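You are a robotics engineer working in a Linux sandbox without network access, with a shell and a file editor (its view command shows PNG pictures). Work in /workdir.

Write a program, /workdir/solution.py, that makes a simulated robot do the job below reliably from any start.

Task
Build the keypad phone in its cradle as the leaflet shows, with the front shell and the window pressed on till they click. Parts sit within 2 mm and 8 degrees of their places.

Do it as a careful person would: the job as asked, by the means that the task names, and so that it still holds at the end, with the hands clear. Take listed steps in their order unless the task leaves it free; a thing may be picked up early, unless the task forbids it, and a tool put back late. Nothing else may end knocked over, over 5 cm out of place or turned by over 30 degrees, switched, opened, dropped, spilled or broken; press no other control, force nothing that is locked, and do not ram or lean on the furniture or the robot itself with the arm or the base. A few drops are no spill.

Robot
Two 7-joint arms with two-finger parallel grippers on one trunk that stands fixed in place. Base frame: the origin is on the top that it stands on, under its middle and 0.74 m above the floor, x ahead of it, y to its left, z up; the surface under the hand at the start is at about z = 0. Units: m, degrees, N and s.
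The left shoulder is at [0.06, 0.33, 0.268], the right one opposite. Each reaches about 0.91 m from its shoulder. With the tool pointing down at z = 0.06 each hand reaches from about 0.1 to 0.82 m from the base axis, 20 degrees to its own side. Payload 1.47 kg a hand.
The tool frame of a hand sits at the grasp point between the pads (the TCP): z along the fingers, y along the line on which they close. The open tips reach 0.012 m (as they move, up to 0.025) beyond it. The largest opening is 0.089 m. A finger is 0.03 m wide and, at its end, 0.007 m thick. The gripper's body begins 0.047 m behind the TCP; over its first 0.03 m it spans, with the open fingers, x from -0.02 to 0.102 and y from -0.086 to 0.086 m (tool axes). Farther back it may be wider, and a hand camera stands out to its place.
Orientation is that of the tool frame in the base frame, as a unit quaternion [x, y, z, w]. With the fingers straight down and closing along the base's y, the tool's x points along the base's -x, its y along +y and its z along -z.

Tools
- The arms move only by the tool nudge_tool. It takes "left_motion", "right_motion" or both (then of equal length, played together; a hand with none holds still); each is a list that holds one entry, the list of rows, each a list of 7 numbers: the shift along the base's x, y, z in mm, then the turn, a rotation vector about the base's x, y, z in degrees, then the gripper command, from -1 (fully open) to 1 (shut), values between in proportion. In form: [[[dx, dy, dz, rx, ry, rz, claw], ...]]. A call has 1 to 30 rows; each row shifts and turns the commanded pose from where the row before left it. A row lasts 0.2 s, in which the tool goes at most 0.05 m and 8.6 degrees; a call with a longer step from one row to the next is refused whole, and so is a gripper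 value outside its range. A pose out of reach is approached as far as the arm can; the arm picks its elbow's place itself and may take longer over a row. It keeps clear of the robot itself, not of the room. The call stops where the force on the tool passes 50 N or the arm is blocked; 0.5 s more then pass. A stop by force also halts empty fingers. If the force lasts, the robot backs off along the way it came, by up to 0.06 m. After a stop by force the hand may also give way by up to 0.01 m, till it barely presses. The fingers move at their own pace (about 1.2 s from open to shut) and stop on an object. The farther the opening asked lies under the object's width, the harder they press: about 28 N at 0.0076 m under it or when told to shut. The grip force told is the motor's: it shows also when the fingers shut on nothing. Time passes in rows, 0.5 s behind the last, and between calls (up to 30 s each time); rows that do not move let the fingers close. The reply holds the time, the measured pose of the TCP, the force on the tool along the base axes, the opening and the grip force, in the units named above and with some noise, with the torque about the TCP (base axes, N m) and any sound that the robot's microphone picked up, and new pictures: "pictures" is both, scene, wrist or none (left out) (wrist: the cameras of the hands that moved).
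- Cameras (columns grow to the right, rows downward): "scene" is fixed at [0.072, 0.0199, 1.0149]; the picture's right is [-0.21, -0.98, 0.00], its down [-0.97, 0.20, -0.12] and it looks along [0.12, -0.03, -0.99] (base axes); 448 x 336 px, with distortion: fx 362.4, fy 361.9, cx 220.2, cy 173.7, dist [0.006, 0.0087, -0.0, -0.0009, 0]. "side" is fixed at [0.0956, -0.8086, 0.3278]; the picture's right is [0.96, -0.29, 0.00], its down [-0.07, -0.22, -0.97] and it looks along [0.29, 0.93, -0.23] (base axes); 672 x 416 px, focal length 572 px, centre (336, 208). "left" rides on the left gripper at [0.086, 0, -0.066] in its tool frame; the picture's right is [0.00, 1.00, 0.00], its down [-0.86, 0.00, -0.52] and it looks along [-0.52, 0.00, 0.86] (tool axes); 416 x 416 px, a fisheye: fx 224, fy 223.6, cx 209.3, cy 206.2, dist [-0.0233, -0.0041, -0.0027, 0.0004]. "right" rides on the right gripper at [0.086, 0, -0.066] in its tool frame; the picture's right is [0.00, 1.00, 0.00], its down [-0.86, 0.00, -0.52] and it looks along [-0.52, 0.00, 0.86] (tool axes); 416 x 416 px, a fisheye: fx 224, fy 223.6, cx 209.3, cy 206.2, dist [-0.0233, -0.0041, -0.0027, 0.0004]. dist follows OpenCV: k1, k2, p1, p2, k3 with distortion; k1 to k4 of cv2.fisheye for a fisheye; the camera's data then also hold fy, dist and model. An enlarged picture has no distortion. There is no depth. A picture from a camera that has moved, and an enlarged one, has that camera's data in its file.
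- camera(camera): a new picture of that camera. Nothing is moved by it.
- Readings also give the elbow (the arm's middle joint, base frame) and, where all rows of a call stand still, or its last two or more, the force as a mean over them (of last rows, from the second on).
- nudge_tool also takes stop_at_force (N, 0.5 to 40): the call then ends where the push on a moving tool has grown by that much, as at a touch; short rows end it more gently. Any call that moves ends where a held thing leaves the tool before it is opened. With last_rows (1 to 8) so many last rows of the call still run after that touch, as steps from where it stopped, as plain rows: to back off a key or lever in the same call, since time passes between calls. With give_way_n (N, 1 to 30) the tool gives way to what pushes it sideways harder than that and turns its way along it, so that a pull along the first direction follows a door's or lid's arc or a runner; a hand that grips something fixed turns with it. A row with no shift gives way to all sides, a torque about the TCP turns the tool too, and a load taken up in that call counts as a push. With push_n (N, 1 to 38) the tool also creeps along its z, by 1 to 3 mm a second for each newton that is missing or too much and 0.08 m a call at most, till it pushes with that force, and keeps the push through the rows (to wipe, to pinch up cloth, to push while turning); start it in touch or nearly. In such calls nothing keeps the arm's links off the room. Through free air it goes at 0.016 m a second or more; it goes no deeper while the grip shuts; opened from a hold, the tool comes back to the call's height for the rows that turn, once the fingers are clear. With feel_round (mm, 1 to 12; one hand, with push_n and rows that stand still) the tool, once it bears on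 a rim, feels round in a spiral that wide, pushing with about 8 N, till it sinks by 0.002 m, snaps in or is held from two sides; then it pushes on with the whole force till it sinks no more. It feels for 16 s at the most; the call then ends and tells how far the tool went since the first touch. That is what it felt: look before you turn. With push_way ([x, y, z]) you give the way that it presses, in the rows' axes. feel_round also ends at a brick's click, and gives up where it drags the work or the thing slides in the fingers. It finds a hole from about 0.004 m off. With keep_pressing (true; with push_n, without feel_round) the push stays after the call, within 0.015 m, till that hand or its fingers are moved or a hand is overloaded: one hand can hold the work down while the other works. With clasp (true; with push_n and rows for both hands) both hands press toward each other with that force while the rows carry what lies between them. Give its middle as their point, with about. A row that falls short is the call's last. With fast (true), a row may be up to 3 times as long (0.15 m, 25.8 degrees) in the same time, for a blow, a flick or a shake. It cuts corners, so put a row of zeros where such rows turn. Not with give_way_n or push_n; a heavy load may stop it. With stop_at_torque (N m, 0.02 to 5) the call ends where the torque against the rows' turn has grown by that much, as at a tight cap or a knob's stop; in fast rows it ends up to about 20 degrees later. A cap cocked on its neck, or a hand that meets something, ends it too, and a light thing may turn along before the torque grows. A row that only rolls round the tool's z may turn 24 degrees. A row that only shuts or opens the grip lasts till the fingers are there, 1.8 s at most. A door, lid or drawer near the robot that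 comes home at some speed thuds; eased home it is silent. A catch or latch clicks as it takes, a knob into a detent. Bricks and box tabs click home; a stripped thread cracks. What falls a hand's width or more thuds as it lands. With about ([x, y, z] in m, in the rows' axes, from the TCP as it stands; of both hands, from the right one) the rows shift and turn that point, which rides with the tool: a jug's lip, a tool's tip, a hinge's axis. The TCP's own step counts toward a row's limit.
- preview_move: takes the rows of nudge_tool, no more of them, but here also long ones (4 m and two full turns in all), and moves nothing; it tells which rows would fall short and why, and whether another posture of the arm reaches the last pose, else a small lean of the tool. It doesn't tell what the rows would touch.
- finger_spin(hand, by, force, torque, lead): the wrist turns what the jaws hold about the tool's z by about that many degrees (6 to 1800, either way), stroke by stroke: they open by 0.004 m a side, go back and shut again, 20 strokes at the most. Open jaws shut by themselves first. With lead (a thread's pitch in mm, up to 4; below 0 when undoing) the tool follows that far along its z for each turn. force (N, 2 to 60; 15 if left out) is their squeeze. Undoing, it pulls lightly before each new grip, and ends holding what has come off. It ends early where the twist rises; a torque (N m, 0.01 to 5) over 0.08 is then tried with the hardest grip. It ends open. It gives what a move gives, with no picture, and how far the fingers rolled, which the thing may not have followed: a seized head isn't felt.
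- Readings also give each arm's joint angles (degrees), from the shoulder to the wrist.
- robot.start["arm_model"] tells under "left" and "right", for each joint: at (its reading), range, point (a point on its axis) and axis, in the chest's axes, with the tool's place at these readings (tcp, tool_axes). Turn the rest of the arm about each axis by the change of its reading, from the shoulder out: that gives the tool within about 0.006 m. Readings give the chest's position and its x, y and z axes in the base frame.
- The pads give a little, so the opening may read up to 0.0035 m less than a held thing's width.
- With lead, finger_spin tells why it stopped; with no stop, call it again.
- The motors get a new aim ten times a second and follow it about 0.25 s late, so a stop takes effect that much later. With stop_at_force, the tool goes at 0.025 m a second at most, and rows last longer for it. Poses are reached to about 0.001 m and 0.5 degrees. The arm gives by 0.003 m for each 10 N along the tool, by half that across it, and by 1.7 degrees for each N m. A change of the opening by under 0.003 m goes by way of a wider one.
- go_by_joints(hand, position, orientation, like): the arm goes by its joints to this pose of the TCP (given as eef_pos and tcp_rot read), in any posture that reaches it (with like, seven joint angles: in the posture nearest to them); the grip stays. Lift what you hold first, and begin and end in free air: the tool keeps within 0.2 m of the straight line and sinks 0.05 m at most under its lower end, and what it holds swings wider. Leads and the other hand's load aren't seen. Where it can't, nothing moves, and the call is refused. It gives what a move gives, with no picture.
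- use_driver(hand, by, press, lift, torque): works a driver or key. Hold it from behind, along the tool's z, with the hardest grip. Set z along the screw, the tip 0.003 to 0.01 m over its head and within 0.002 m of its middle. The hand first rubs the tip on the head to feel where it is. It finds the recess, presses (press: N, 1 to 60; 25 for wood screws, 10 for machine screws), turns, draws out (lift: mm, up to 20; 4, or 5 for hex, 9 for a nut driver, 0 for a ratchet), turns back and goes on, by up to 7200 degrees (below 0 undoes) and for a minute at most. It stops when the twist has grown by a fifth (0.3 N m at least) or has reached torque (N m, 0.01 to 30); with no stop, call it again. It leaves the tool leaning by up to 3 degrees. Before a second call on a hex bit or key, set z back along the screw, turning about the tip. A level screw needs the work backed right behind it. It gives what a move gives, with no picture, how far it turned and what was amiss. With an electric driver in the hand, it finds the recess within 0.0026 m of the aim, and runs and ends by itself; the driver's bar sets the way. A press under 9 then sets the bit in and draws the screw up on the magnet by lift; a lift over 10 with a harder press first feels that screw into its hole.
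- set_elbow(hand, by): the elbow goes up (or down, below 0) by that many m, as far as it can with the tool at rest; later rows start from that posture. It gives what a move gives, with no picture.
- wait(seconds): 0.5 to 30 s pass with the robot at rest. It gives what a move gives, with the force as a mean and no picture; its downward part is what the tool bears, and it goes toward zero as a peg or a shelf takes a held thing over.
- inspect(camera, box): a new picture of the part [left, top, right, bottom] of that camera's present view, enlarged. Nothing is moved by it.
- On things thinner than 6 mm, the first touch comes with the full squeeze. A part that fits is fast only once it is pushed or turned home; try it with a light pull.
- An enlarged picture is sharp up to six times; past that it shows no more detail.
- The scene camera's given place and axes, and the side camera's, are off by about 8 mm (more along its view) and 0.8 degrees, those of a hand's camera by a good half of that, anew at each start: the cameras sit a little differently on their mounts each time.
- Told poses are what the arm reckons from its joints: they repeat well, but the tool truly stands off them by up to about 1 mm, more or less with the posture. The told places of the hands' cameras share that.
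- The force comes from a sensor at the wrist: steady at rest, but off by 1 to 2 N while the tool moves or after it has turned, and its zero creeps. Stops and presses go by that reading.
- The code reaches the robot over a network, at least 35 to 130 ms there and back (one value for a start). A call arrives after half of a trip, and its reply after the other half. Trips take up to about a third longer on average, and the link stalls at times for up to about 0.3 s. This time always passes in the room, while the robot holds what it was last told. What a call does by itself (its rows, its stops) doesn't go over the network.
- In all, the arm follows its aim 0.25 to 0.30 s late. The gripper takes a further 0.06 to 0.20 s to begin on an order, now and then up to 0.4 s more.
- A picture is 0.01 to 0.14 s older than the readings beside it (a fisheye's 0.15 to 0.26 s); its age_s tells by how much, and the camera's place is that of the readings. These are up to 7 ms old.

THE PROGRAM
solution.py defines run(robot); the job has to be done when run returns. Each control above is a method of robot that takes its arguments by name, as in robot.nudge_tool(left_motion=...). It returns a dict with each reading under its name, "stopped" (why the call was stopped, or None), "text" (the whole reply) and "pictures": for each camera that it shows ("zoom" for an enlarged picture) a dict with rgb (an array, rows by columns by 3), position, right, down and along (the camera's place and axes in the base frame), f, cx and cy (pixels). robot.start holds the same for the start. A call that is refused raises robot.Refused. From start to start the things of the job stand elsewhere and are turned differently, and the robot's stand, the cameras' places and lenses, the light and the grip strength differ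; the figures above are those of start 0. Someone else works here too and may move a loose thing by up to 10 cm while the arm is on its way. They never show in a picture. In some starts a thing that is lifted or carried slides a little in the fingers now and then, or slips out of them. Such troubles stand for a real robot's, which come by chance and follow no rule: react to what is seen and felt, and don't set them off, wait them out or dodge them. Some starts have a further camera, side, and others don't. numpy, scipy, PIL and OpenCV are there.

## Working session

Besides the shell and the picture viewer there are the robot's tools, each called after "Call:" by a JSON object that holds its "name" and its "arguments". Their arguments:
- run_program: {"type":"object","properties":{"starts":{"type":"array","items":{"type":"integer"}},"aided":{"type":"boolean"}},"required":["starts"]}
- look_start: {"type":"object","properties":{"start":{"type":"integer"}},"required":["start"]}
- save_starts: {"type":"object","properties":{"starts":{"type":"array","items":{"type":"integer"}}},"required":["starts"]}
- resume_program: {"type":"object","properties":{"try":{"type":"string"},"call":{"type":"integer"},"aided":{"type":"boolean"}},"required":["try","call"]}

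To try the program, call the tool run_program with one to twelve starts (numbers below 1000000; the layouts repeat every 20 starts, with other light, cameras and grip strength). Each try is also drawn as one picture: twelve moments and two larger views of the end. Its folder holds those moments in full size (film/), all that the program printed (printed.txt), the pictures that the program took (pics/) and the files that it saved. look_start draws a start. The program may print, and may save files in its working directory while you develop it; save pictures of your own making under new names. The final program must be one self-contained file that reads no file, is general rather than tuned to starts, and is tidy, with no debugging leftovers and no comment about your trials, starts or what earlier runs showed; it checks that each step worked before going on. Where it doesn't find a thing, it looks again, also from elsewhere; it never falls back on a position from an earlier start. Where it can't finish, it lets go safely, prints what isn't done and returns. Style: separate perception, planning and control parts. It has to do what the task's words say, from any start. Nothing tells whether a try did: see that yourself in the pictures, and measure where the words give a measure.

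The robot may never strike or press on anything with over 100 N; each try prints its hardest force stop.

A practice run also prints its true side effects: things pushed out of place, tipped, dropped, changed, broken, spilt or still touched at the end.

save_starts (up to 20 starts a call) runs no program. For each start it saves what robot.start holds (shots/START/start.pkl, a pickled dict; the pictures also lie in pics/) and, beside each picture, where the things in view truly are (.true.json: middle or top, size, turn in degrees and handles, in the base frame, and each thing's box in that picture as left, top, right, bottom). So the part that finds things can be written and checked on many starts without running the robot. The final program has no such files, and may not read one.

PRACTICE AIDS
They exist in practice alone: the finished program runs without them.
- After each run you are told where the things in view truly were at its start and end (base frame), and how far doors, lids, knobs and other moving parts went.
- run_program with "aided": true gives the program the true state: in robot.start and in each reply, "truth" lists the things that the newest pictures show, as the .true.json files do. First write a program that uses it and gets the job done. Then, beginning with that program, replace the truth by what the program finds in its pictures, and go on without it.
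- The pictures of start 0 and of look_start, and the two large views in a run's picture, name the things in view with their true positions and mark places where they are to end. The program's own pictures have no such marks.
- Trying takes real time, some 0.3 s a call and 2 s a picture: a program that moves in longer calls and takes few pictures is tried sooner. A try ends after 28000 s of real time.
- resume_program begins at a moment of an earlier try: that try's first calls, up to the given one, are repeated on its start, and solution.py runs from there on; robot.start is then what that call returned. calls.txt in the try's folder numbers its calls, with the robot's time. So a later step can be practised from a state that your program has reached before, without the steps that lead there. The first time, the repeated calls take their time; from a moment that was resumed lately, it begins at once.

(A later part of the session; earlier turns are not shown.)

```bash
cd /workdir; cat src/35_search.py
```

```text
# --------------------------------------------------------------------------------------
# Perception: finding things by their colours, and measuring where they are
# --------------------------------------------------------------------------------------

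def on_plane(view, plane, points):
    """What the picture shows at a grid of places on a plane, and where it shows anything."""
    pixels = view.project(apply(plane, np.dstack([points, np.zeros(points.shape[:2])])))
    return view.colours(pixels), view.contains(pixels)


@functools.cache
def templates(model, step):
    """(yaw, pattern, mask) for each way in which the model may be turned."""
    outline = model.shapes[0]
    places = grid((0, 0), np.hypot(*outline.size) / 2, step)
    result = []
    for yaw in np.arange(0, model.symmetry, 12 if model.is_small else 6):
        points = places @ turn(Z, yaw)[:2, :2]
        mask = outline.distance(points) < 0
        colours = model.features(model.paint(points, 2 * step))
        result.append((yaw, np.float32((colours - colours[mask].mean()) * mask[..., None]), np.float32(mask)))
    return result


def search(view, model, centre, half, count=1, lean=0 * Z):
    """The poses within `half` of the centre that look most like the model, as (likeness, pose).

    They are level, or all lean by the rotation vector given.
    """
    step = max(0.45 if half < 30 else 0.75, model.radius / 24)
    patterns = templates(model, step)
    border = len(patterns[0][2]) // 2
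    plane, points = pose(centre + model.top, lean), grid((0, 0), half + border * step, step)
    image, seen = on_plane(view, plane, points)
    image = np.float32(model.features(image))
    image[~seen] = image.mean()
    total, squares = image.sum(axis=2), np.square(image).sum(axis=2)
    scores = []
    for _, pattern, mask in patterns:
        variance = (cv2.matchTemplate(squares, mask, cv2.TM_CCORR)
                    - cv2.matchTemplate(total, mask, cv2.TM_CCORR) ** 2 / (3 * mask.sum()))
        contrast = np.linalg.norm(pattern)
        scores.append(cv2.matchTemplate(image, pattern / contrast, cv2.TM_CCORR)
                      / np.sqrt(np.maximum(variance, (0.55 * contrast) ** 2)))
    turns, points = np.argmax(scores, axis=0), points[border:-border, border:-border]
    return [(score, plane @ flat(*points[peak], -model.size[2], patterns[turns[peak]][0]))
            for score, peak in peaks_of(np.max(scores, axis=0), points, 3 if half < 30 else model.radius, count)]


def peaks_of(scores, points, apart, count):
    """The highest peaks of scores on a grid of points, some way apart from each other, with their indices."""
    scores = np.where(scores < cv2.dilate(scores, np.ones((5, 5))), -1, scores)
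    for _ in range(count):
        peak = np.unravel_index(np.argmax(scores), scores.shape)
        yield scores[peak], peak
        scores = np.where(np.linalg.norm(points - points[peak], axis=2) < apart, -1, scores)


def sightings(view, model):
    """Poses at which the view may show the model, as (score from 0 to 1, pose)."""
    found = []
    for score, rough in search(view, model, view.target, view.radius - 5, 4):
        if score > 0.3:
            T, support = best_fit([view], model, [rough], (20, 20, 4, 0, 0, 20), 1 + model.radius / 15)
            level = rough if model.is_small else flat(*T[:2, 3], np.clip(T[2, 3], 0, 12), yaw_of(T))
            found.append(((score + support) / 2, level))
    return found


def specks(view):
    """Places where anything small stands out from plain ground, scored like doubtful sightings."""
    points = grid(view.target, view.radius + 10, 1.0)
    image, seen = on_plane(view, pose(Z * view.target[2]), points)
    image = cv2.GaussianBlur(image, (0, 0), 1.5)
    steps = [np.round(16 * turn(Z, yaw)[0, :2]).astype(int) for yaw in range(0, 360, 30)]
    differences = np.sort([np.linalg.norm(image - np.roll(image, step, (0, 1)), axis=2) for step in steps], axis=0)
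    contrast = cv2.blur(differences[1], (3, 3)) * cv2.erode(np.uint8(seen), np.ones((33, 33)), borderValue=0)
    return [(0.52 + score / 1000, flat(*points[peak], view.target[2]))
            for score, peak in peaks_of(contrast, points, 16, 8) if score > 20]


def two_toned(view):
    """The view with all that has the table's hue made plain, and all else made cream."""
    hue = view.rgb / (view.rgb.sum(axis=2, keepdims=True) + 1)
    warmth = hue @ YELLOW
    table = np.median(hue[warmth <= np.percentile(warmth, 40)], axis=0)
    result = copy.copy(view)
    result.rgb = np.float32(np.where(np.linalg.norm(hue - table, axis=2, keepdims=True) < 0.018, TABLE, CREAM))
    return result


def likeness(view, model, T):
    """How well, from -1 to 1, the picture's colours agree with those of the model at the pose T."""
    pixels = view.project(apply(T, model.spots))
    seen = view.contains(pixels)
    if seen.mean() < 0.3:
        return 0.0
    return np.corrcoef(view.colours(pixels[None])[0, seen].ravel(), model.tints[seen].ravel())[0, 1]


def shows_print(view, model, T):
    """Whether the picture shows the print on the part's top, however dimly, where the pose T puts it."""
    inner = model.shapes[0].distance(model.spots) < -0.7
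    seen, print_ = view.colours(view.project(apply(T, model.spots[inner]))[None])[0], model.tints[inner]
    print_ = print_ - print_.mean(axis=0)
    return np.sum(seen * print_) > 0.17 * np.sum(print_ ** 2)


def at_height(view, model, T, height):
    """The pose at the given height that looks like the pose T in the view."""
    ray = view.camera[:3, 3] - apply(T, model.top)
    return moved(T, ray / ray[2] * (height - T[2, 3]))


def levelled(model, T):
    """The level pose with the middle of the thing's top where it is at T."""
    return flat(*(apply(T, model.top) - model.top), yaw_of(T))


def glimpses(view, model, near):
    """How a part may lie face up near a place, to judge by one close view, as (likeness, part, pose)."""
    found = search(view, model, near, 14 + model.radius / 5, 3)
    if found[0][0] < 0.8 and model.is_small:
        for tilt, yaw in itertools.product((25, 45), range(0, 360, 30)):
            lean = tilt * turn(Z, yaw)[0, :3]
            if angle_between(pose(rotvec=lean)[:3, 2], view.camera[:3, 3] - near) < 65:
                found += [(score - tilt / 900, T) for score, T in search(view, model, near, 18, lean=lean)]
    found.sort(key=score_of, reverse=True)
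    least = max(found[0][0] - 0.2, 0.42 if model.is_small else 0.22)
    return [(score, model, T) for score, T in found[:8] if score > least]


def measure(views, model, roughs):
    """The pose of a thing that looks like one of the rough poses in the first view, and its edge support."""
    def guess(rough, height, yaw, lean=0 * Z):
        return at_height(views[0], model, rough, height) @ turn(Z, yaw) @ pose(model.top, lean) @ pose(-model.top)

    def looks(T):
        return np.mean([likeness(view, model, T) for view in views])

    def refined(guesses, spread):
        T, _ = best_fit(views, model, guesses, spread, 1.2 + model.radius / 25)
        return best_fit(views, model, [T], FREE, 1.2)

    yaws, uprights = range(0, model.symmetry, 180), [levelled(model, rough) for rough in roughs[:3]]
    level = refined([guess(*how) for how in itertools.product(uprights, range(0, 33, 3), yaws)], LEVEL)
    if level[1] > 0.85:
        return level
    leans = [axis * tilt for axis in (X, Y, -X, -Y) for tilt in (7, 15, 30, 45)]
    kinds = [*itertools.product(uprights, yaws, leans), *((rough, 0) for rough in roughs)]
    guesses = [max((guess(rough, height, *turns) for height in range(32)), key=looks) for rough, *turns in kinds]
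    leaning = refined(sorted(guesses, key=looks)[-10:], FREE)
    return leaning if leaning[1] > level[1] + 0.05 else level


def recognise(views, glimpsed):
    """The part and its pose, if the views bear out a glimpse of it face up; else None."""
    score, model, _ = glimpsed[0]
    T, support = measure(views, model, [rough for *_, rough in glimpsed])
    is_face_up = not model.is_small or tilt_of(T) < 60 and shows_print(views[0], model, T)
    if is_face_up and T[2, 3] > -5 and support > (0.6 if len(views) > 1 else 0.7):
        return model, T
    return recognise(views[:1], glimpsed) if len(views) > 1 and score > 0.75 else None


def in_fingers(view, model, tool, held):
    """The pose of a part that was taken at the pose `held` in the tool's frame, and may have slid since."""
    guesses = [tool @ moved(held, slide * X) for slide in (0, -2.5, 2.5, -5, 5)]
    seen, support = best_fit([view], model, guesses, (3, 3, 0, 0.2, 0.2, 3))
    return seen if support > 0.62 or likeness(view, model, seen) > likeness(view, model, guesses[0]) else guesses[0]


def clearest(views, box, T, half, step):
    """The pose, shifted from T by up to `half`, at which the views show most of the box's edges, and that share."""
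    shifts = np.pad(grid((0, 0), half, step).reshape(-1, 2), ((0, 0), (0, 1)))
    shares = np.zeros(len(shifts))
    for view in views:
        points, normals = (values[::2] for values in outline_in(view, box, T))
        pixels, across = view.project(apply(T, points) + shifts[:, None]), normals * 0.3 / view.pixel_size(T[:3, 3])
        contrast = np.sum(np.square(view.colours(pixels + across) - view.colours(pixels - across)), axis=2)
        shares += np.mean(contrast / (contrast + 100) * view.contains(pixels), axis=1) / len(views)
    return shares.max(), box, moved(T, shifts[np.argmax(shares)])


def top_colours(view, box, T):
    """How far, in degrees, the top of a box at the pose T is off the box's hue, and how uneven it is."""
    inner = box.shapes[0].distance(box.spots) < -0.9
    seen = view.colours(view.project(apply(T, box.spots[inner]))[None])[0]
    return angle_between(seen.mean(axis=0), box.tints[0]), seen.std(axis=0).max()


def glimpses_toppled(view, model, near):
    """How a part may lie toppled near a place, to judge by one close view, as (likeness, box, pose)."""
    found = []
    for box in toppled(model):
        ways = [clearest([view], box, flat(*near, yaw), 16, 0.6) for yaw in range(0, 180, 6)]
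        ways = [way for way in ways if way[0] > 0.58 and top_colours(view, *way[1:])[0] < 8]
        found += sorted(ways, key=score_of)[-5:]
    return sorted(found, key=score_of, reverse=True)


def recognise_toppled(views, glimpsed):
    """The box and its pose, if two views bear out a glimpse of it; else None."""
    _, box, T = max((clearest(views, box, at_height(views[0], box, rough, height), 1, 0.5)
                     for _, box, rough in glimpsed for height in range(30)), key=score_of)
    for spread in (LEVEL, FREE):
        T = fit(views, box, T, spread, 0.5)
        if len(views) > 1 and clearest(views, box, T, 0, 1)[0] > 0.76:
            off_hue, unevenness = zip(*(top_colours(view, box, T) for view in views))
            return (box, T) if max(off_hue) < 7 and min(unevenness) < 12 else None
    return None


def leaflet_in(view, shell):
    """The pose of the middle of the leaflet's lower edge, with x up its slope and z out of its face."""
    width = LEAFLET_SIZE[1]
    edge = np.array([(0, y, 0) for y in np.linspace(-0.48, 0.48, 24) * width]
                    + [(x, side * width / 2, 0) for side in (-1, 1) for x in np.linspace(10, 130, 8)])
    inward = np.repeat([X, Y, -Y], (24, 8, 8), axis=0)
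    paper = unit(np.subtract(CREAM, TABLE)) + 2 * YELLOW
    feet = grid(shell[:2, 3] + (240, 0), 260, 4).reshape(-1, 2)
    feet = np.c_[feet, np.zeros(len(feet))][np.abs(feet[:, 0] - shell[0, 3] - 240) < 130]
    found = []
    for yaw in np.arange(-15, 15.1, 1.5):
        slope = turn(Z, yaw) @ turn(Y, -LEAFLET_SLOPE)
        inside, outside = (view.project(feet[:, None] + apply(slope, edge + by * inward)) for by in (3, -4))
        contrast = np.clip((view.colours(inside) - view.colours(outside)) @ paper, 0, 70)
        scores = np.mean(contrast * view.contains(inside) * view.contains(outside), axis=1)
        found.append((scores.max(), moved(slope, feet[np.argmax(scores)])))
    return max(found, key=score_of)


def fit_shell(view, near):
    """The back shell's pose in one view of it, turned like the pose `near`."""
    T = flat(*search(view, BACK_SHELL, near[:3, 3], 25)[0][1][:3, 3], yaw_of(near))
    return fit([view], BACK_SHELL, fit([view], SHELL_OUTLINE, T, LEVEL, 5), LEVEL, 0.6)


def calibrate(views, tools, mount, shell):
    """The camera's true place on the tool and the back shell's pose, if views of it all round agree; else None."""
    def varied(x):
        return stepped(mount, x[:6]), stepped(shell, x[6:])

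    def aim_cameras(x):
        camera_on_tool, T = varied(x)
        for view, tool in zip(views, tools):
            view.camera = tool @ camera_on_tool
        return T

    def mark_misses(x):
        corners = apply(aim_cameras(x), BACK_SHELL.corners)
        return np.concatenate([view.project(corners) - mark for view, mark in zip(views, marks)]).ravel()

    def edge_misses(x):
        T = aim_cameras(x)
        return np.concatenate([e.misses(T) for e in edges])

    x, spread = np.zeros(12), (10, 10, 0, 1, 1, 1, 20, 20, 20, 0.2, 0.2, 10)
    for _ in range(3):
        T = aim_cameras(x)
        marks = [view.project(apply(fit_shell(view, T), BACK_SHELL.corners)) for view in views]
        for tolerance in (100, 20, 5):
            x = robust_solve(mark_misses, x, spread, 0.02, tolerance)
    for distance in narrowing(0.8):
        T = aim_cameras(x)
        edges = [Edges(view, BACK_SHELL, T, distance) for view in views]
        weights = np.concatenate([e.weights for e in edges])
        x = robust_solve(edge_misses, x, spread, weights, tolerances(edges, distance))
    support, if_reversed = (edge_support(views, BACK_SHELL, [aim_cameras(x) @ turn(Z, yaw)] * len(views))
                            for yaw in (0, 180))
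    return varied(x) if support > max(0.45, 1.3 * if_reversed) else None
```

```bash
cd /workdir; cat dev/stats.py; python3 dev/stats.py 019 026; cat dev/p.sh; cat dev/build.py; cat dev/t6.py
```

```text
import glob,re,collections,sys,numpy as np
H=collections.defaultdict(lambda:collections.defaultdict(list))
for d in sorted(sum((glob.glob('/workdir/runs/%s_start*'%a) for a in sys.argv[1:]),[])):
    try: lines=[l for l in open(d+'/trace.txt').read().split('\n') if l.startswith('##')]
    except: continue
    for i,l in enumerate(lines):
        g=re.match(r'## +===== ([a-z ]+) t=',l)
        if g: name=g[1]
        g=re.match(r'## +PRESSED (\S+)',l)
        if g and 'done' in lines[i+2]: H[name]['press'].append(float(g[1]));H[name]['off'].append(np.hypot(*np.array(re.search(r'\[(.*)\]',lines[i+1])[1].split(),float)[:2]))
        g=re.match(r'## +touch (\S+)',l)
        if g and 'plan' in lines[i-1] and 'None' not in lines[i-1]: H[name]['pick'].append(float(g[1]))
        g=re.match(r'## +v\d+ in hand (\S+) \[([^\]]*)\]',l)
        if g: v=np.array(g[2].split(),float);H[name]['slide'].append(np.linalg.norm(v[:3]));H[name]['sx'].append(v[0])
for n,h in H.items(): print(n[:8],len(h['press']),' '.join('%s %.2f±%.2f (%.1f..%.1f)'%(k,np.median(v),np.std(v),min(v),max(v)) for k,v in h.items()),'>1.1:',sum(np.array(h['slide'])>1.1))
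vibratio 24 pick 0.10±0.29 (-0.7..0.7) slide 0.50±0.23 (0.1..0.9) sx -0.45±0.35 (-0.9..0.4) press 0.07±0.21 (-0.4..0.6) off 0.45±0.24 (0.1..1.1) >1.1: 0
camera m 24 pick 0.10±0.27 (-0.4..0.7) slide 0.51±1.10 (0.1..5.5) sx -0.45±1.39 (-2.0..5.5) press -0.03±0.23 (-0.5..0.7) off 0.55±0.25 (0.0..1.1) >1.1: 5
loudspea 23 pick 0.10±0.37 (-0.4..1.3) slide 0.32±0.31 (0.0..1.3) sx -0.20±0.48 (-0.7..1.3) press -0.13±0.20 (-0.6..0.2) off 0.32±0.23 (0.1..0.9) >1.1: 2
antenna  20 pick 0.10±0.27 (-0.4..0.6) slide 0.36±0.27 (0.1..1.2) sx -0.25±0.45 (-0.7..1.2) press -0.03±0.19 (-0.4..0.3) off 0.34±0.13 (0.1..0.7) >1.1: 1
battery 19 pick 0.70±0.44 (0.2..2.3) slide 0.30±1.53 (0.1..7.1) sx -0.10±1.63 (-7.1..0.6) press 0.40±0.16 (0.0..0.6) off 0.32±0.15 (0.1..0.6) >1.1: 1
main boa 19 pick 0.50±0.49 (-0.2..2.0) slide 0.22±0.15 (0.0..0.6) sx 0.00±0.26 (-0.6..0.4) press 0.06±0.14 (-0.0..0.5) off 0.28±0.13 (0.0..0.5) >1.1: 0
earpiece 19 pick 0.10±0.33 (-0.6..0.9) slide 0.22±0.13 (0.0..0.5) sx 0.00±0.24 (-0.5..0.4) press -0.27±0.22 (-0.8..0.1) off 0.36±0.22 (0.0..1.0) >1.1: 0
display 19 pick 0.30±0.32 (-0.6..0.9) slide 0.20±0.15 (0.1..0.6) sx 0.00±0.26 (-0.6..0.4) press -0.02±0.22 (-0.4..0.6) off 0.36±0.13 (0.1..0.6) >1.1: 0
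key mat 19 pick 0.20±0.39 (-0.8..0.7) slide 0.22±0.52 (0.0..2.0) sx 0.00±0.57 (-1.1..2.0) press -0.08±0.28 (-0.3..0.9) off 0.42±0.24 (0.2..1.2) >1.1: 2
front sh 19 pick -0.10±0.29 (-0.8..0.5) slide 0.39±0.23 (0.1..0.9) sx -0.35±0.25 (-0.9..0.0) press -0.15±0.34 (-0.8..0.7) off 0.50±0.36 (0.1..1.4) >1.1: 0
display  19 pick 0.35±0.52 (-0.4..2.2) slide 0.20±0.22 (0.1..1.0) sx -0.10±0.30 (-1.0..0.4) press -0.06±0.29 (-0.5..0.8) off 0.60±0.18 (0.2..0.9) >1.1: 0
#!/bin/bash
# p.sh 014_22 [from] [to]
grep "^##" /workdir/runs/${1/_/_start}/trace.txt | cut -c3- | sed -n "/${2:-cradle}/,/${3:-ZZZZ}/p" | tr -s ' ' | sed 's/\[ /[/g; s/ \]/]/g' | awk '/=====|Trying|measured|Giving|survey|laid/{printf "\n"} {printf "%s;",$0}' | cut -c1-${W:-600}; echo
import glob,sys
parts=[open(f).read().strip('\n') for f in sorted(glob.glob('/workdir/src/*.py'))]
parts+=[open(f'/workdir/dev/{n}.py').read() for n in sys.argv[1:]]
open('/workdir/solution.py','w').write('\n\n\n'.join(parts).rstrip('\n')+'\n')
_travel=Hand.travel;DROPPED=set();RNG=[]
def travel_(hand,goal):
    m=hand.load
    if m and m.name not in DROPPED:
        DROPPED.add(m.name);rng=RNG[0];hand.rise()
        stops=hand.room.route(hand.arm,hand.joints,goal,hand.opening,hand.trail)
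        if stops:
            f=rng.uniform(0.1,1);j0=hand.joints;j=j0+(stops[0][1]-j0)*f;T=hand.arm.placed(j)[2]
            if hand.swing(T,j):
                way=unit((goal[:3,3]-T[:3,3])*(1,1,0));tilt=rng.normal(0,12 if m.is_small else 3,2).clip(-20,20)
                T2=stepped(T,np.r_[0,0,6,tilt,0])
                if hand.posture(T2) is not None and hand.posture(moved(T2,40*way)) is not None: hand.move(T2)
                else: way*=0
                hand.load=None;hand.asked_opening=hand.opening+4
                hand.play([np.r_[10*way,0,0,0]]*4);hand.aim=hand.tool
                hand.act('wait',seconds=0.5)
                raise Slip(f'{m.name} DROPPED')
    return _travel(hand,goal)
Hand.travel=travel_
_install=Builder.install
def install_(b,m):
    if not RNG: RNG.append(np.random.default_rng(int(abs(b.bench.hands[0].mount[0,3])*1e4)))
    try: _install(b,m)
    except Mishap as e:
        print('FAILED',e,tru(m));b.let_go()
        if m in (MAIN_BOARD,FRONT_SHELL): raise
Builder.install=install_
```

```bash
cd /workdir; W=1500 dev/p.sh 026_75 "= front" ; W=1500 dev/p.sh 026_76 "= key" "= front"; W=1500 dev/p.sh 026_70 "= display win"
```

```text
 ===== front shell t=692 real 1437;
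 v121 measured front shell left 0.90 [367. -260.3 5.] y-81.8 t0.0 TRUE 367,-260,11 y-82 t0; plan left cost 0.0 w47 bite 5.1 drop 0.0 off 0 tilt 0 0 ; touch 0.0; v122 confirm 0.76 [0.4 -0.4 0.1]; settle False 1 [0.6 -0.4 0.1]; grip 46.8 20N ; v123 in hand 0.58 [-0.3 -0.1 0. -0.1 -0.3 0.2] TRUE 293,-79,40 y-90 t0 exp [293.1 -79.1 40.]; v124 seat 0.20 [0. 0. 0.]; feel True [0.5 -0.3 2.9]; v125 confirm 0.54 [1. -2.4 -0.3]; ! the front shell lies beside its seat;
 Trying again: the front shell lies beside its seat.;
 v127 measured front shell left 0.82 [293.8 -79.5 20.8] y-90.4 t0.0 TRUE 294,-79,23 y-90 t0; coax front shell [-0.7 0.2 -4.4 0. 0. 0.1]; ! the fingers did not meet the front shell;
 Trying again: the fingers did not meet the front shell.;
 v129 measured front shell left 0.82 [294. -78.9 16.4] y-90.4 t0.0 TRUE 294,-79,23 y-90 t0; coax front shell [-0.9 -0.3 0. 0. 0. 0.1]; heard snap; touch 0.2; v130 confirm 0.76 [-0.3 -1.1 -0.2]; touch -0.4; v131 seat 0.00 [0. 0. 0.]; v132 confirm 0.72 [-0.2 -1.4 -0.3]; PRESSED -0.45 1; off [0.2 1.4 0.3]; done TRUE 293,-80,22 y-90 t0;
 ===== display window t=789 real 1572;
 v134 measured display window left 0.83 [303.4 -229.2 12.] y98.3 t0.0 TRUE 301,-230,13 y-82 t0; plan left cost 3.5 w38 bite 4.2 drop 3.5 off 0 tilt 0 0 ; touch 0.2; v135 confirm 0.76 [-2.2 -0.3 0.]; settle False 2 [-0.3 0.2 -0.2]; grip 38.0 19N ; v136 in hand 0.85 [-0.1 -0. -0. 0.1 -0.7 0.3] TRUE 293,-102,44 y89 t0 exp [292.6 -102.5 44.2]; v137 seat 0.76 [-0.2 -0.2 0.]; settle False 4 [-0.3 -0.2 -0.5]; v138 confirm 0.52 [-0.1 2. -0.6]; heard snap; touch -0.4; v139 seat 0.78 [0.2 0. 0.1]; v140 confirm 0.96 [0. 0.9 -0.9]; PRESSED -0.36 1; off [-0. -0.9 0.9]; done TRUE 293,-102,28 y89 t0; The phone is built.;


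 ===== key mat t=755 real 1504;
 v152 measured key mat left 0.59 0.99 [175.4 -299. 12.] y-90.3 t0.0 TRUE 176,-299,15 y-90 t0; plan left cost 6.3 w39 bite 4.2 drop 3.1 off 9 tilt 15 0 ; touch 0.3; v153 confirm 0.68 [0. 0.2 0.5]; settle False 3 [0.3 -0.2 -0.3]; grip 39.1 13N ; v154 in hand 0.56 [2. -0.3 0.1 0.3 0.4 0.3] TRUE 244,-5,38 y-90 t4 exp [244.1 -4.8 40.2]; v155 seat 0.57 [-0.1 -0.2 -0.]; settle False 3 [-0.3 -0.2 0.2]; v156 confirm 0.71 [-2.5 0.3 1.3]; touch 1.4; touch 1.4; v157 seat 0.58 [-1.4 -1.4 0.1]; v158 confirm 0.75 [-1.1 1.1 1.4]; PRESSED 1.42 0; ! the key mat does not sit in its seat;
 Trying again: the key mat does not sit in its seat.;
 v160 measured key mat left 0.87 [241.9 -4.7 22.4] y-89.1 t0.0 TRUE 242,-5,25 y-90 t3; coax key mat [0.3 -1.5 -1.5 0. 0. -1.3]; touch -0.2; v161 confirm 0.78 [-1.6 0.8 1.7]; touch 1.2; touch 1.1; v162 seat 0.61 [-0.2 -0.3 0.3]; v163 confirm 0.83 [-1.1 0.8 1.6]; PRESSED 1.12 0; ! the key mat does not sit in its seat;
 Trying again: the key mat does not sit in its seat.;
 v165 measured key mat left 0.82 [241.4 -5.2 22.4] y-88.3 t0.0 TRUE 241,-5,25 y-89 t3; coax key mat [0.4 -1.2 -1.5 0. 0. -1.7]; touch -0.3; v166 confirm 0.88 [-0.5 0.8 1.]; touch 1.2; touch 1.0; v167 seat 0.65 [-0.4 0.5 0.2]; v168 confirm 0.90 [-0.3 0.3 0.3]; PRESSED 1.02 0; ! the key mat does not sit in its seat;
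 Trying again: the key mat does not sit in its seat.;
 v170 measured key mat left 0.80 [241.1 -5.6 22.4] y-89.5 t0.0 TRUE 241,-5,25 y-90 t2; coax key mat [0.2 -0.4 -1.5 0. 0. -0.4]; touch -0.3; v171 confirm 0.87 [0.1 0.3 0.3]; touch 1.2; touch 1.1; v172 seat 0.63 [0.7 -0.1 0.1]; v173 confirm 0.88 [-0.3 0.5 0.2]; PRESSED 1.12 0; ! the key mat does not sit in its seat;
 Trying again: the key mat does not sit in its seat.;
 v175 measured key mat left 0.82 [241.5 -5.9 22.4] y-89.4 t0.0 TRUE 242,-6,25 y-90 t2; plan left cost 0.0 w33 bite 4.2 drop 0.0 off 0 tilt 0 0 ; touch -0.5; v176 confirm 0.56 [0.4 0.4 0.5]; settle False 1 [0. -0.2 -0.3]; grip 32.9 14N ; v177 in hand 0.78 [0.3 -0.4 -0. 0.2 0.9 -1.6] TRUE 242,-6,40 y-90 t2 exp [242.4 -6. 40.8]; v178 seat 0.71 [0.8 0.2 -0.1]; feel True [-0.1 -0.3 3.9]; feel True [0.1 0.3 3.5]; feel True [0.2 -0.3 4.3]; feel True [0.1 -0.4 4.6]; feel True [-0. -0.6 4.1]; feel True [-0.1 -0.3 4.];
 laid down key mat;
 v180 measured key mat left 0.87 [241.5 -6. 22.4] y-88.6 t0.0 TRUE 242,-6,25 y-89 t2; coax key mat [1.4 0.1 -1.5 0. 0. -1.2]; touch -0.7; v181 confirm 0.80 [-1. 0.1 1.2]; touch 0.8; touch 0.9; v182 seat 0.45 [0.8 -0.2 -0.1]; v183 confirm 0.79 [-2. -0.3 1.4]; PRESSED 0.92 0; off [2. 0.3 -1.4]; ! the key mat does not sit in its seat;
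 Trying again: the key mat does not sit in its seat.;
 v185 measured key mat left 0.77 [241.7 -6.2 22.4] y-88.7 t0.0 TRUE 242,-6,25 y-89 t2; coax key mat [2. 0.2 -1.5 0. 0. -1.3]; touch -0.6; v186 confirm 0.80 [-2.1 0.1 1.2]; touch 1.0; touch 1.0; v187 seat 0.45 [0.2 -0.1 -0.2]; v188 confirm 0.81 [-1.9 -0.3 1.5]; PRESSED 1.02 0; ! the key mat does not sit in its seat;
 Trying again: the key mat does not sit in its seat.;
 v190 measured key mat left 0.79 [241.7 -5.9 22.4] y-88.7 t0.0 TRUE 242,-6,25 y-89 t2; coax key mat [2.3 -0.2 -1.5 0. 0. -1.4]; touch -0.4; v191 confirm 0.85 [-2.2 0.1 1.4]; touch 0.7; touch 0.8; v192 seat 0.43 [-0.6 0.2 -0.1]; v193 confirm 0.85 [-1.9 -0.4 1.7]; PRESSED 0.82 0; off [1.9 0.4 -1.7]; ! the key mat does not sit in its seat;
 Trying again: the key mat does not sit in its seat.;
 v195 measured key mat left 0.89 [241.7 -5.7 22.4] y-88.8 t0.0 TRUE 242,-5,25 y-89 t2; plan left cost 0.0 w33 bite 4.2 drop 0.0 off -0 tilt 0 0 ; touch -0.6; v196 confirm 0.67 [0.2 -0.1 0.4]; settle False 1 [0.1 -0.5 -0.3]; grip 32.9 13N ; v197 in hand 0.79 [0.3 -0.3 -0. 0.2 0.6 -1.2] TRUE 243,-5,40 y-90 t2 exp [243.4 -5.4 40.7]; v198 seat 0.66 [-0.7 0.2 0.3]; feel True [-0.4 -0.2 3.7]; feel True [0.1 0.1 3.8]; feel True [0.2 -0.1 4.]; feel True [-0. -0.2 4.]; feel True [0.1 -0.2 3.]; v199 confirm 0.85 [-0.4 -1. -1.]; touch 1.1; touch 1.1; v200 seat 0.42 [0.8 -0.6 -0.2]; v201 confirm 0.85 [-1.1 -0.3 -0.6]; PRESSED 1.12 0; ! the key mat does not sit in its seat;
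 Trying again: the key mat does not sit in its seat.;
 v203 measured key mat left 0.87 [242.3 -6. 22.4] y-91.0 t0.0 TRUE 242,-6,25 y-91 t2; coax key mat [1.3 -0.3 -1.5 0. 0. 0.7]; touch -0.3; v204 confirm 0.85 [-0.9 0.1 -0.8]; touch 0.8; touch 0.9; v205 seat 0.45 [0.1 -0. -0.2]; v206 confirm 0.87 [-1.2 -0.2 -0.6]; PRESSED 0.92 0; off [1.2 0.2 0.6]; done TRUE 242,-6,25 y-91 t2;
 ===== front shell t=1309 real 2310;


 ===== display window t=845 real 1596;
 v144 measured display window left 0.94 [212.3 -127. 12.] y75.2 t0.0 TRUE 212,-127,13 y-105 t0; plan left cost 3.5 w38 bite 4.2 drop 3.5 off 0 tilt 0 0 ; touch 0.8; v145 confirm 0.97 [-0.4 -0.4 -0.1]; settle False 3 [0.1 0. 0.3]; grip 38.0 27N ; ! the display window slipped out of the fingers;
 Trying again: the display window slipped out of the fingers.;
 v147 measured display window left 0.37 NONE near [275. -42. 8.] TRUE 269,-70,8 y0 t22;
 v159 measured display window left 0.99 [269.5 -70.2 8.5] y-0.4 t22.3 TRUE 269,-70,8 y0 t22; plan left cost 10.7 w44 bite 4.2 drop 0.0 off -4 tilt 22 None ; v160 confirm 0.94 [-0.6 -0.2 0.1]; feel False [0.3 0.1 1.]; grip 43.9 26N ; feel True [0.1 -0.4 5.];
 laid down display window;
 v162 measured display window left 0.92 [193.8 21.9 0.] y0.0 t0.0 TRUE 194,22,1 y0 t0; plan left cost 14.8 w38 bite 2.0 drop 0.0 off -15 tilt 52 None ; v163 confirm 0.96 [0.7 0.2 -0.1]; feel True [2. 0.1 1.4]; grip 38.0 26N ; ! R; creep left [203.8 20.9 62.6] y-0.3 t127.7 [271.1 129.8 73.] y139.5 t134.2; crept [2. -0. -2. 0. 0. -0. -0.]; ! R; creep left [270.8 129.8 72.4] y138.9 t134.4 [381.9 203.9 63.] y-82.4 t127.7; ! the display window slipped out of the fingers;
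 Trying again: the display window slipped out of the fingers.;
 v164 measured display window left 0.00 NONE near [307. 184. 8.] TRUE 225,208,4 y144 t6;
 v176 measured display window right 0.95 [224.3 209.2 5.2] y143.9 t5.7 TRUE 225,208,4 y144 t6; plan right cost 10.8 w38 bite 4.0 drop 0.0 off -2 tilt 0 None ; v177 confirm 1.00 [-0. 0.1 -0.]; feel True [-0.2 -0.2 2.2]; ! the fingers did not get hold of the display window;
 Trying again: the fingers did not get hold of the display window.;
 v179 measured display window right 0.99 [225. 211.8 5.5] y143.3 t5.8 TRUE 226,211,4 y143 t6; plan right cost 11.3 w44 bite 4.0 drop 0.0 off -2 tilt 0 None ; v180 confirm 0.99 [0.2 0.3 -0.]; feel True [-0.4 0.3 2.5]; ! the fingers did not get hold of the display window;
 Trying again: the fingers did not get hold of the display window.;
 v182 measured display window right 0.99 [225.6 212.4 5.6] y142.8 t6.0 TRUE 226,211,4 y143 t6; plan right cost 12.1 w38 bite 3.7 drop 0.0 off 9 tilt 8 None ; v183 confirm 1.00 [-0.2 -0.5 -0.1]; feel True [0.3 0.2 2.4]; grip 38.0 20N ; ! the display window slipped out of the fingers;
 Trying again: the display window slipped out of the fingers.;
 v185 measured display window right 0.95 [195.3 23.2 0.] y143.5 t0.0 TRUE 195,23,1 y143 t0; plan right cost 14.2 w38 bite 2.0 drop 0.0 off -15 tilt 58 None ; v186 confirm 0.52 [-0.7 1.2 -0.]; feel True [-0.7 1.1 2.3]; grip 38.0 24N ; ! R; creep right [290.3 -198.3 73.2] y-90.0 t179.8 [382.3 201.3 63.] y-82.2 t122.0; crept [-0. 0. 0. -0. -0. 0. 0.]; feel True [0.4 0.7 4.6];
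 laid down display window;
 v188 measured display window right 0.99 [380.4 214.4 12.] y97.9 t0.0 TRUE 381,213,13 y-82 t0; plan right cost 3.5 w38 bite 4.2 drop 3.5 off 0 tilt 0 0 ; touch 2.2; v189 confirm 0.88 [0. -0.4 0.1]; settle False 1 [0.2 -0.1 0.1]; grip 37.7 23N ; v190 in hand 0.86 [-1. -0. 0. 0.1 -0.9 0.6] TRUE 293,-2,45 y90 t0 exp [292.9 -0.9 45.7]; v191 seat 0.77 [0. -0.6 -0.]; settle False 9 [0.1 0.2 -0.7]; v192 confirm 0.54 [-0.2 1.9 -0.3]; heard snap; touch -0.5; v193 seat 0.66 [-0.1 -0.2 0.1]; v194 confirm 0.96 [-0. 0.3 -0.5]; PRESSED -0.46 1; off [0. -0.3 0.5]; done TRUE 293,-2,28 y89 t0; The phone is built.;
```

```bash
cd /workdir; grep -n "v176 confirm" runs/026_start76/trace.txt; awk '/v175 measured/{f=1} f{print; n++} n>42{exit}' runs/026_start76/trace.txt | cut -c1-170; grep -n "calibrated" runs/026_start76/trace.txt
```

```text
626:##    v176 confirm 0.56 [0.4 0.4 0.5]
##    v175 measured key mat left 0.82  [241.5  -5.9  22.4] y-89.4 t0.0 TRUE 242,-6,25 y-90 t2
##    plan left cost 0.0 w33 bite 4.2 drop 0.0 off 0 tilt 0 0 
987 l nudge [0. 0. 0.]  pos [242.9  -5.5  93.9] F [-0.2, -0.2, 0.0] open 15.1/15.0 g0  
989 l go_by [0 0 0]  pos [241.3  -5.8  70.4] F [-0.5, 0.0, -0.1] open 15.1/15.0 g0  
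991 l nudge [  0.   0. -12.] {'stop_at_force': 3} pos [241.4  -6.   58. ] F [0.4, -0.1, -0.1] open 15.1/15.0 g0  
993 l nudge [ 0.   0.  -7.5] {'stop_at_force': 3} pos [241.5  -5.8  53.8] F [-0.3, -0.1, 0.5] open 15.1/15.0 g0 stopped in row 8 (left hand): the force on the tool change
##    touch -0.5
994 l nudge [0.  0.  9.2]  pos [241.7  -5.6  63. ] F [-0.2, 0.1, -0.1] open 15.1/15.0 g0  
996 l nudge [0. 0. 0.]  pos [241.7  -5.6  62.9] F [-0.2, -0.2, -0.1] open 39.1/39.0 g0  
997 l go_by [0 0 0]  pos [241.6  -5.6  64.9] F [-0.2, 0.0, -0.1] open 39.1/39.0 g0  
##    v176 confirm 0.56 [0.4 0.4 0.5]
1000 l nudge [ 0.4  0.4 -9.3] {'stop_at_force': 3} pos [241.9  -6.   55.5] F [-0.1, 0.0, 0.2] open 39.1/39.0 g0  
1000 l nudge [ 0.  -0.  -6.7] {'stop_at_force': 3} pos [241.9  -5.7  48.9] F [-0.1, 0.0, 0.0] open 39.1/39.0 g0  
##    settle False 1 [ 0.  -0.2 -0.3]
1002 l nudge [0. 0. 0.]  pos [241.8  -5.6  48.9] F [0.0, 0.0, 0.0] open 33.1/30.5 g5  
1004 l nudge [0. 0. 0.]  pos [241.8  -5.6  48.9] F [0.0, 0.0, 0.0] open 32.9/27.0 g14  
##    grip 32.9 14N 
1005 l nudge [ 0.   0.  14.1]  pos [241.6  -5.4  63.2] F [0.1, 0.2, -0.5] open 32.9/27.0 g13  
1006 l go_by [0 0 0]  pos [242.6  -6.3  64.5] F [0.1, -0.1, -0.4] open 32.9/27.0 g13  
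##    v177 in hand 0.78 [ 0.3 -0.4 -0.   0.2  0.9 -1.6] TRUE 242,-6,40 y-90 t2 exp [242.4  -6.   40.8]
##    v178 seat 0.71 [ 0.8  0.2 -0.1]
1008 l nudge [ 1.1  0.3 -9. ] {'stop_at_force': 3} pos [243.3  -6.2  55.2] F [0.1, -0.2, 0.2] open 32.9/27.0 g13  
1009 l nudge [-0.1  0.2 -0.2] {'stop_at_force': 4} pos [242.9  -5.6  54.7] F [0.0, 0.1, -0.3] open 32.9/27.0 g13  
1010 l nudge [ 0.2 -0.2  0.1] {'stop_at_force': 4} pos [243.3  -6.   55. ] F [-0.1, -0.3, -0.3] open 32.9/27.0 g14  
1012 l nudge [ 0.  0. -9.] {'stop_at_force': 3} pos [243.1  -6.1  49.8] F [-0.2, 0.2, 0.4] open 32.9/27.0 g13 stopped in row 8 (left hand): the force on the tool changed 
##    feel True [-0.1 -0.3  3.9]
1013 l nudge [0.1 1.1 5.1] {'stop_at_force': 3} pos [243.6  -5.   55. ] F [0.1, 0.0, -0.2] open 32.9/27.0 g13  
1014 l nudge [-0.3 -0.  -0.1] {'stop_at_force': 4} pos [243.5  -4.8  55.1] F [-0.1, 0.2, 0.1] open 32.9/27.0 g13  
1016 l nudge [-0.2 -0.2 -0.2] {'stop_at_force': 4} pos [243.3  -4.8  54.9] F [-0.1, 0.2, 0.2] open 32.9/27.0 g13  
1018 l nudge [ 0.  0. -9.] {'stop_at_force': 3} pos [243.3  -4.7  49.4] F [0.1, -0.1, -0.1] open 32.9/27.0 g13 stopped in row 8 (left hand): the force on the tool changed
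##    feel True [0.1 0.3 3.5]
1019 l nudge [-0.1 -1.9  5.5] {'stop_at_force': 3} pos [242.4  -6.9  55.2] F [0.0, 0.0, -0.3] open 32.9/27.0 g13  
1020 l nudge [ 0.5  0.2 -0.2] {'stop_at_force': 4} pos [243.3  -6.8  54.2] F [0.1, 0.0, -0.1] open 32.9/27.0 g13  
1022 l nudge [ 0.  0. -9.] {'stop_at_force': 3} pos [243.4  -6.9  50.2] F [-0.1, 0.3, 0.7] open 32.9/27.0 g13 stopped in row 7 (left hand): the force on the tool changed 
##    feel True [ 0.2 -0.3  4.3]
1023 l nudge [0.6 1.  4.7] {'stop_at_force': 3} pos [244.1  -6.   54.8] F [0.2, -0.1, -0.2] open 32.9/27.0 g13  
1025 l nudge [ 0.  0. -9.] {'stop_at_force': 3} pos [244.1  -6.3  50.5] F [-0.2, 0.1, 1.2] open 32.9/27.0 g13 stopped in row 8 (left hand): the force on the tool changed 
##    feel True [ 0.1 -0.4  4.6]
1026 l nudge [-1.7  0.5  4.4] {'stop_at_force': 3} pos [242.6  -4.9  54.2] F [0.1, 0.0, -0.2] open 32.9/27.0 g13  
1027 l nudge [-0.1 -0.6  0.5] {'stop_at_force': 4} pos [242.2  -6.   54.8] F [-0.1, -0.2, 0.1] open 32.9/27.0 g13  
1030 l nudge [ 0.  0. -9.] {'stop_at_force': 3} pos [242.4  -6.4  50. ] F [-0.3, 0.3, 1.3] open 32.9/27.0 g13 stopped in row 9 (left hand): the force on the tool changed 
##    feel True [-0.  -0.6  4.1]
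1031 l nudge [ 0.  0. 13.]  pos [242.   -5.7  62.5] F [0.1, -0.2, -0.2] open 32.9/27.0 g13  
21:##    v8 calibrated right [243.  -30.1  12.2] y-90.1 t0.0
36:##    v14 calibrated left [243.2 -30.4  12.5] y-90.0 t0.0
```

```bash
cd /workdir; W=1500 dev/p.sh 026_24 "= key" "= front"
```

```text
 ===== key mat t=599 real 1273;
 v110 measured key mat right 0.89 [294. -239.8 12.] y-100.3 t0.0 TRUE 294,-240,15 y-100 t0; plan right cost 0.0 w33 bite 4.2 drop 0.0 off 0 tilt 0 0 ; touch 0.4; v111 confirm 0.73 [-0.3 0.4 -0.1]; settle False 2 [0.1 0. 0.]; grip 33.3 15N ; ! the key mat slipped out of the fingers;
 Trying again: the key mat slipped out of the fingers.;
 v113 measured key mat right 0.71 [291.7 45.6 22.2] y-86.3 t0.0 TRUE 292,45,25 y-86 t2; coax key mat [1.1 -0.7 -1.5 0. 0. -3.4]; touch -0.1; v114 confirm 0.73 [-0.8 -0.4 3.1]; touch 1.4; touch 1.3; v115 seat 0.53 [0.7 0.1 -0.2]; v116 confirm 0.73 [-1.5 0.2 3.2]; PRESSED 1.32 0; ! the key mat does not sit in its seat;
 Trying again: the key mat does not sit in its seat.;
 v118 measured key mat right 0.73 [292.1 46.1 21.5] y-87.0 t2.5 TRUE 292,46,25 y-87 t2; coax key mat [1.5 -1.1 -0.8 -2.4 -0.7 -2.9]; touch -0.2; v119 confirm 0.69 [-1.4 -0. 3.]; touch 1.3; touch 1.3; v120 seat 0.60 [-0.4 0.8 -0.3]; v121 confirm 0.69 [-1. 0.4 3.3]; PRESSED 1.32 0; ! the key mat does not sit in its seat;
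 Trying again: the key mat does not sit in its seat.;
 v123 measured key mat right 0.75 [292.3 46.8 22.2] y-86.7 t0.0 TRUE 293,46,25 y-87 t2; coax key mat [1. -1. -1.5 0. 0. -3.5]; touch 0.0; v124 confirm 0.69 [-0.8 -1. 3.5]; touch 1.5; touch 1.4; v125 seat 0.45 [0.1 -0. -0.2]; v126 confirm 0.70 [-1.2 0.4 3.8]; PRESSED 1.42 0; ! the key mat does not sit in its seat;
 Trying again: the key mat does not sit in its seat.;
 v128 measured key mat right 0.76 [292.3 46.7 21.4] y-86.7 t2.6 TRUE 293,46,25 y-87 t2; plan right cost 10.3 w33 bite 4.2 drop 0.0 off 0 tilt 0 None ; v129 confirm 0.88 [-0.2 -0.1 -0.]; feel False [0.1 -0.1 0.1]; grip 33.3 16N ; feel True [-0.1 0.1 4.3];
 laid down key mat;
 v131 measured key mat right 0.90 [193. 21.4 0.] y-86.8 t0.0 TRUE 193,21,3 y-87 t0; plan right cost 0.0 w33 bite 4.2 drop 0.0 off -0 tilt 0 0 ; touch 0.2; v132 confirm 0.84 [-0.3 -0.2 0.1]; settle False 1 [0. -0.1 -0.3]; grip 32.8 16N ; v133 in hand 0.81 [0. -0.1 -0. 0. 0.5 -0.1] TRUE 294,45,40 y-90 t0 exp [293.4 45.7 40.2]; v134 seat 0.66 [-0.5 -0.4 0.1]; feel True [-0.2 0.1 2.1]; v135 confirm 0.92 [-0.1 0. -0.2]; touch 0.1; v136 seat 0.36 [0.3 -0.1 -0.3]; v137 confirm 0.80 [-0.2 0.3 0.1]; PRESSED 0.12 0; off [0.2 -0.3 -0.1]; done TRUE 293,45,24 y-90 t0;
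 ===== front shell t=854 real 1660;
```

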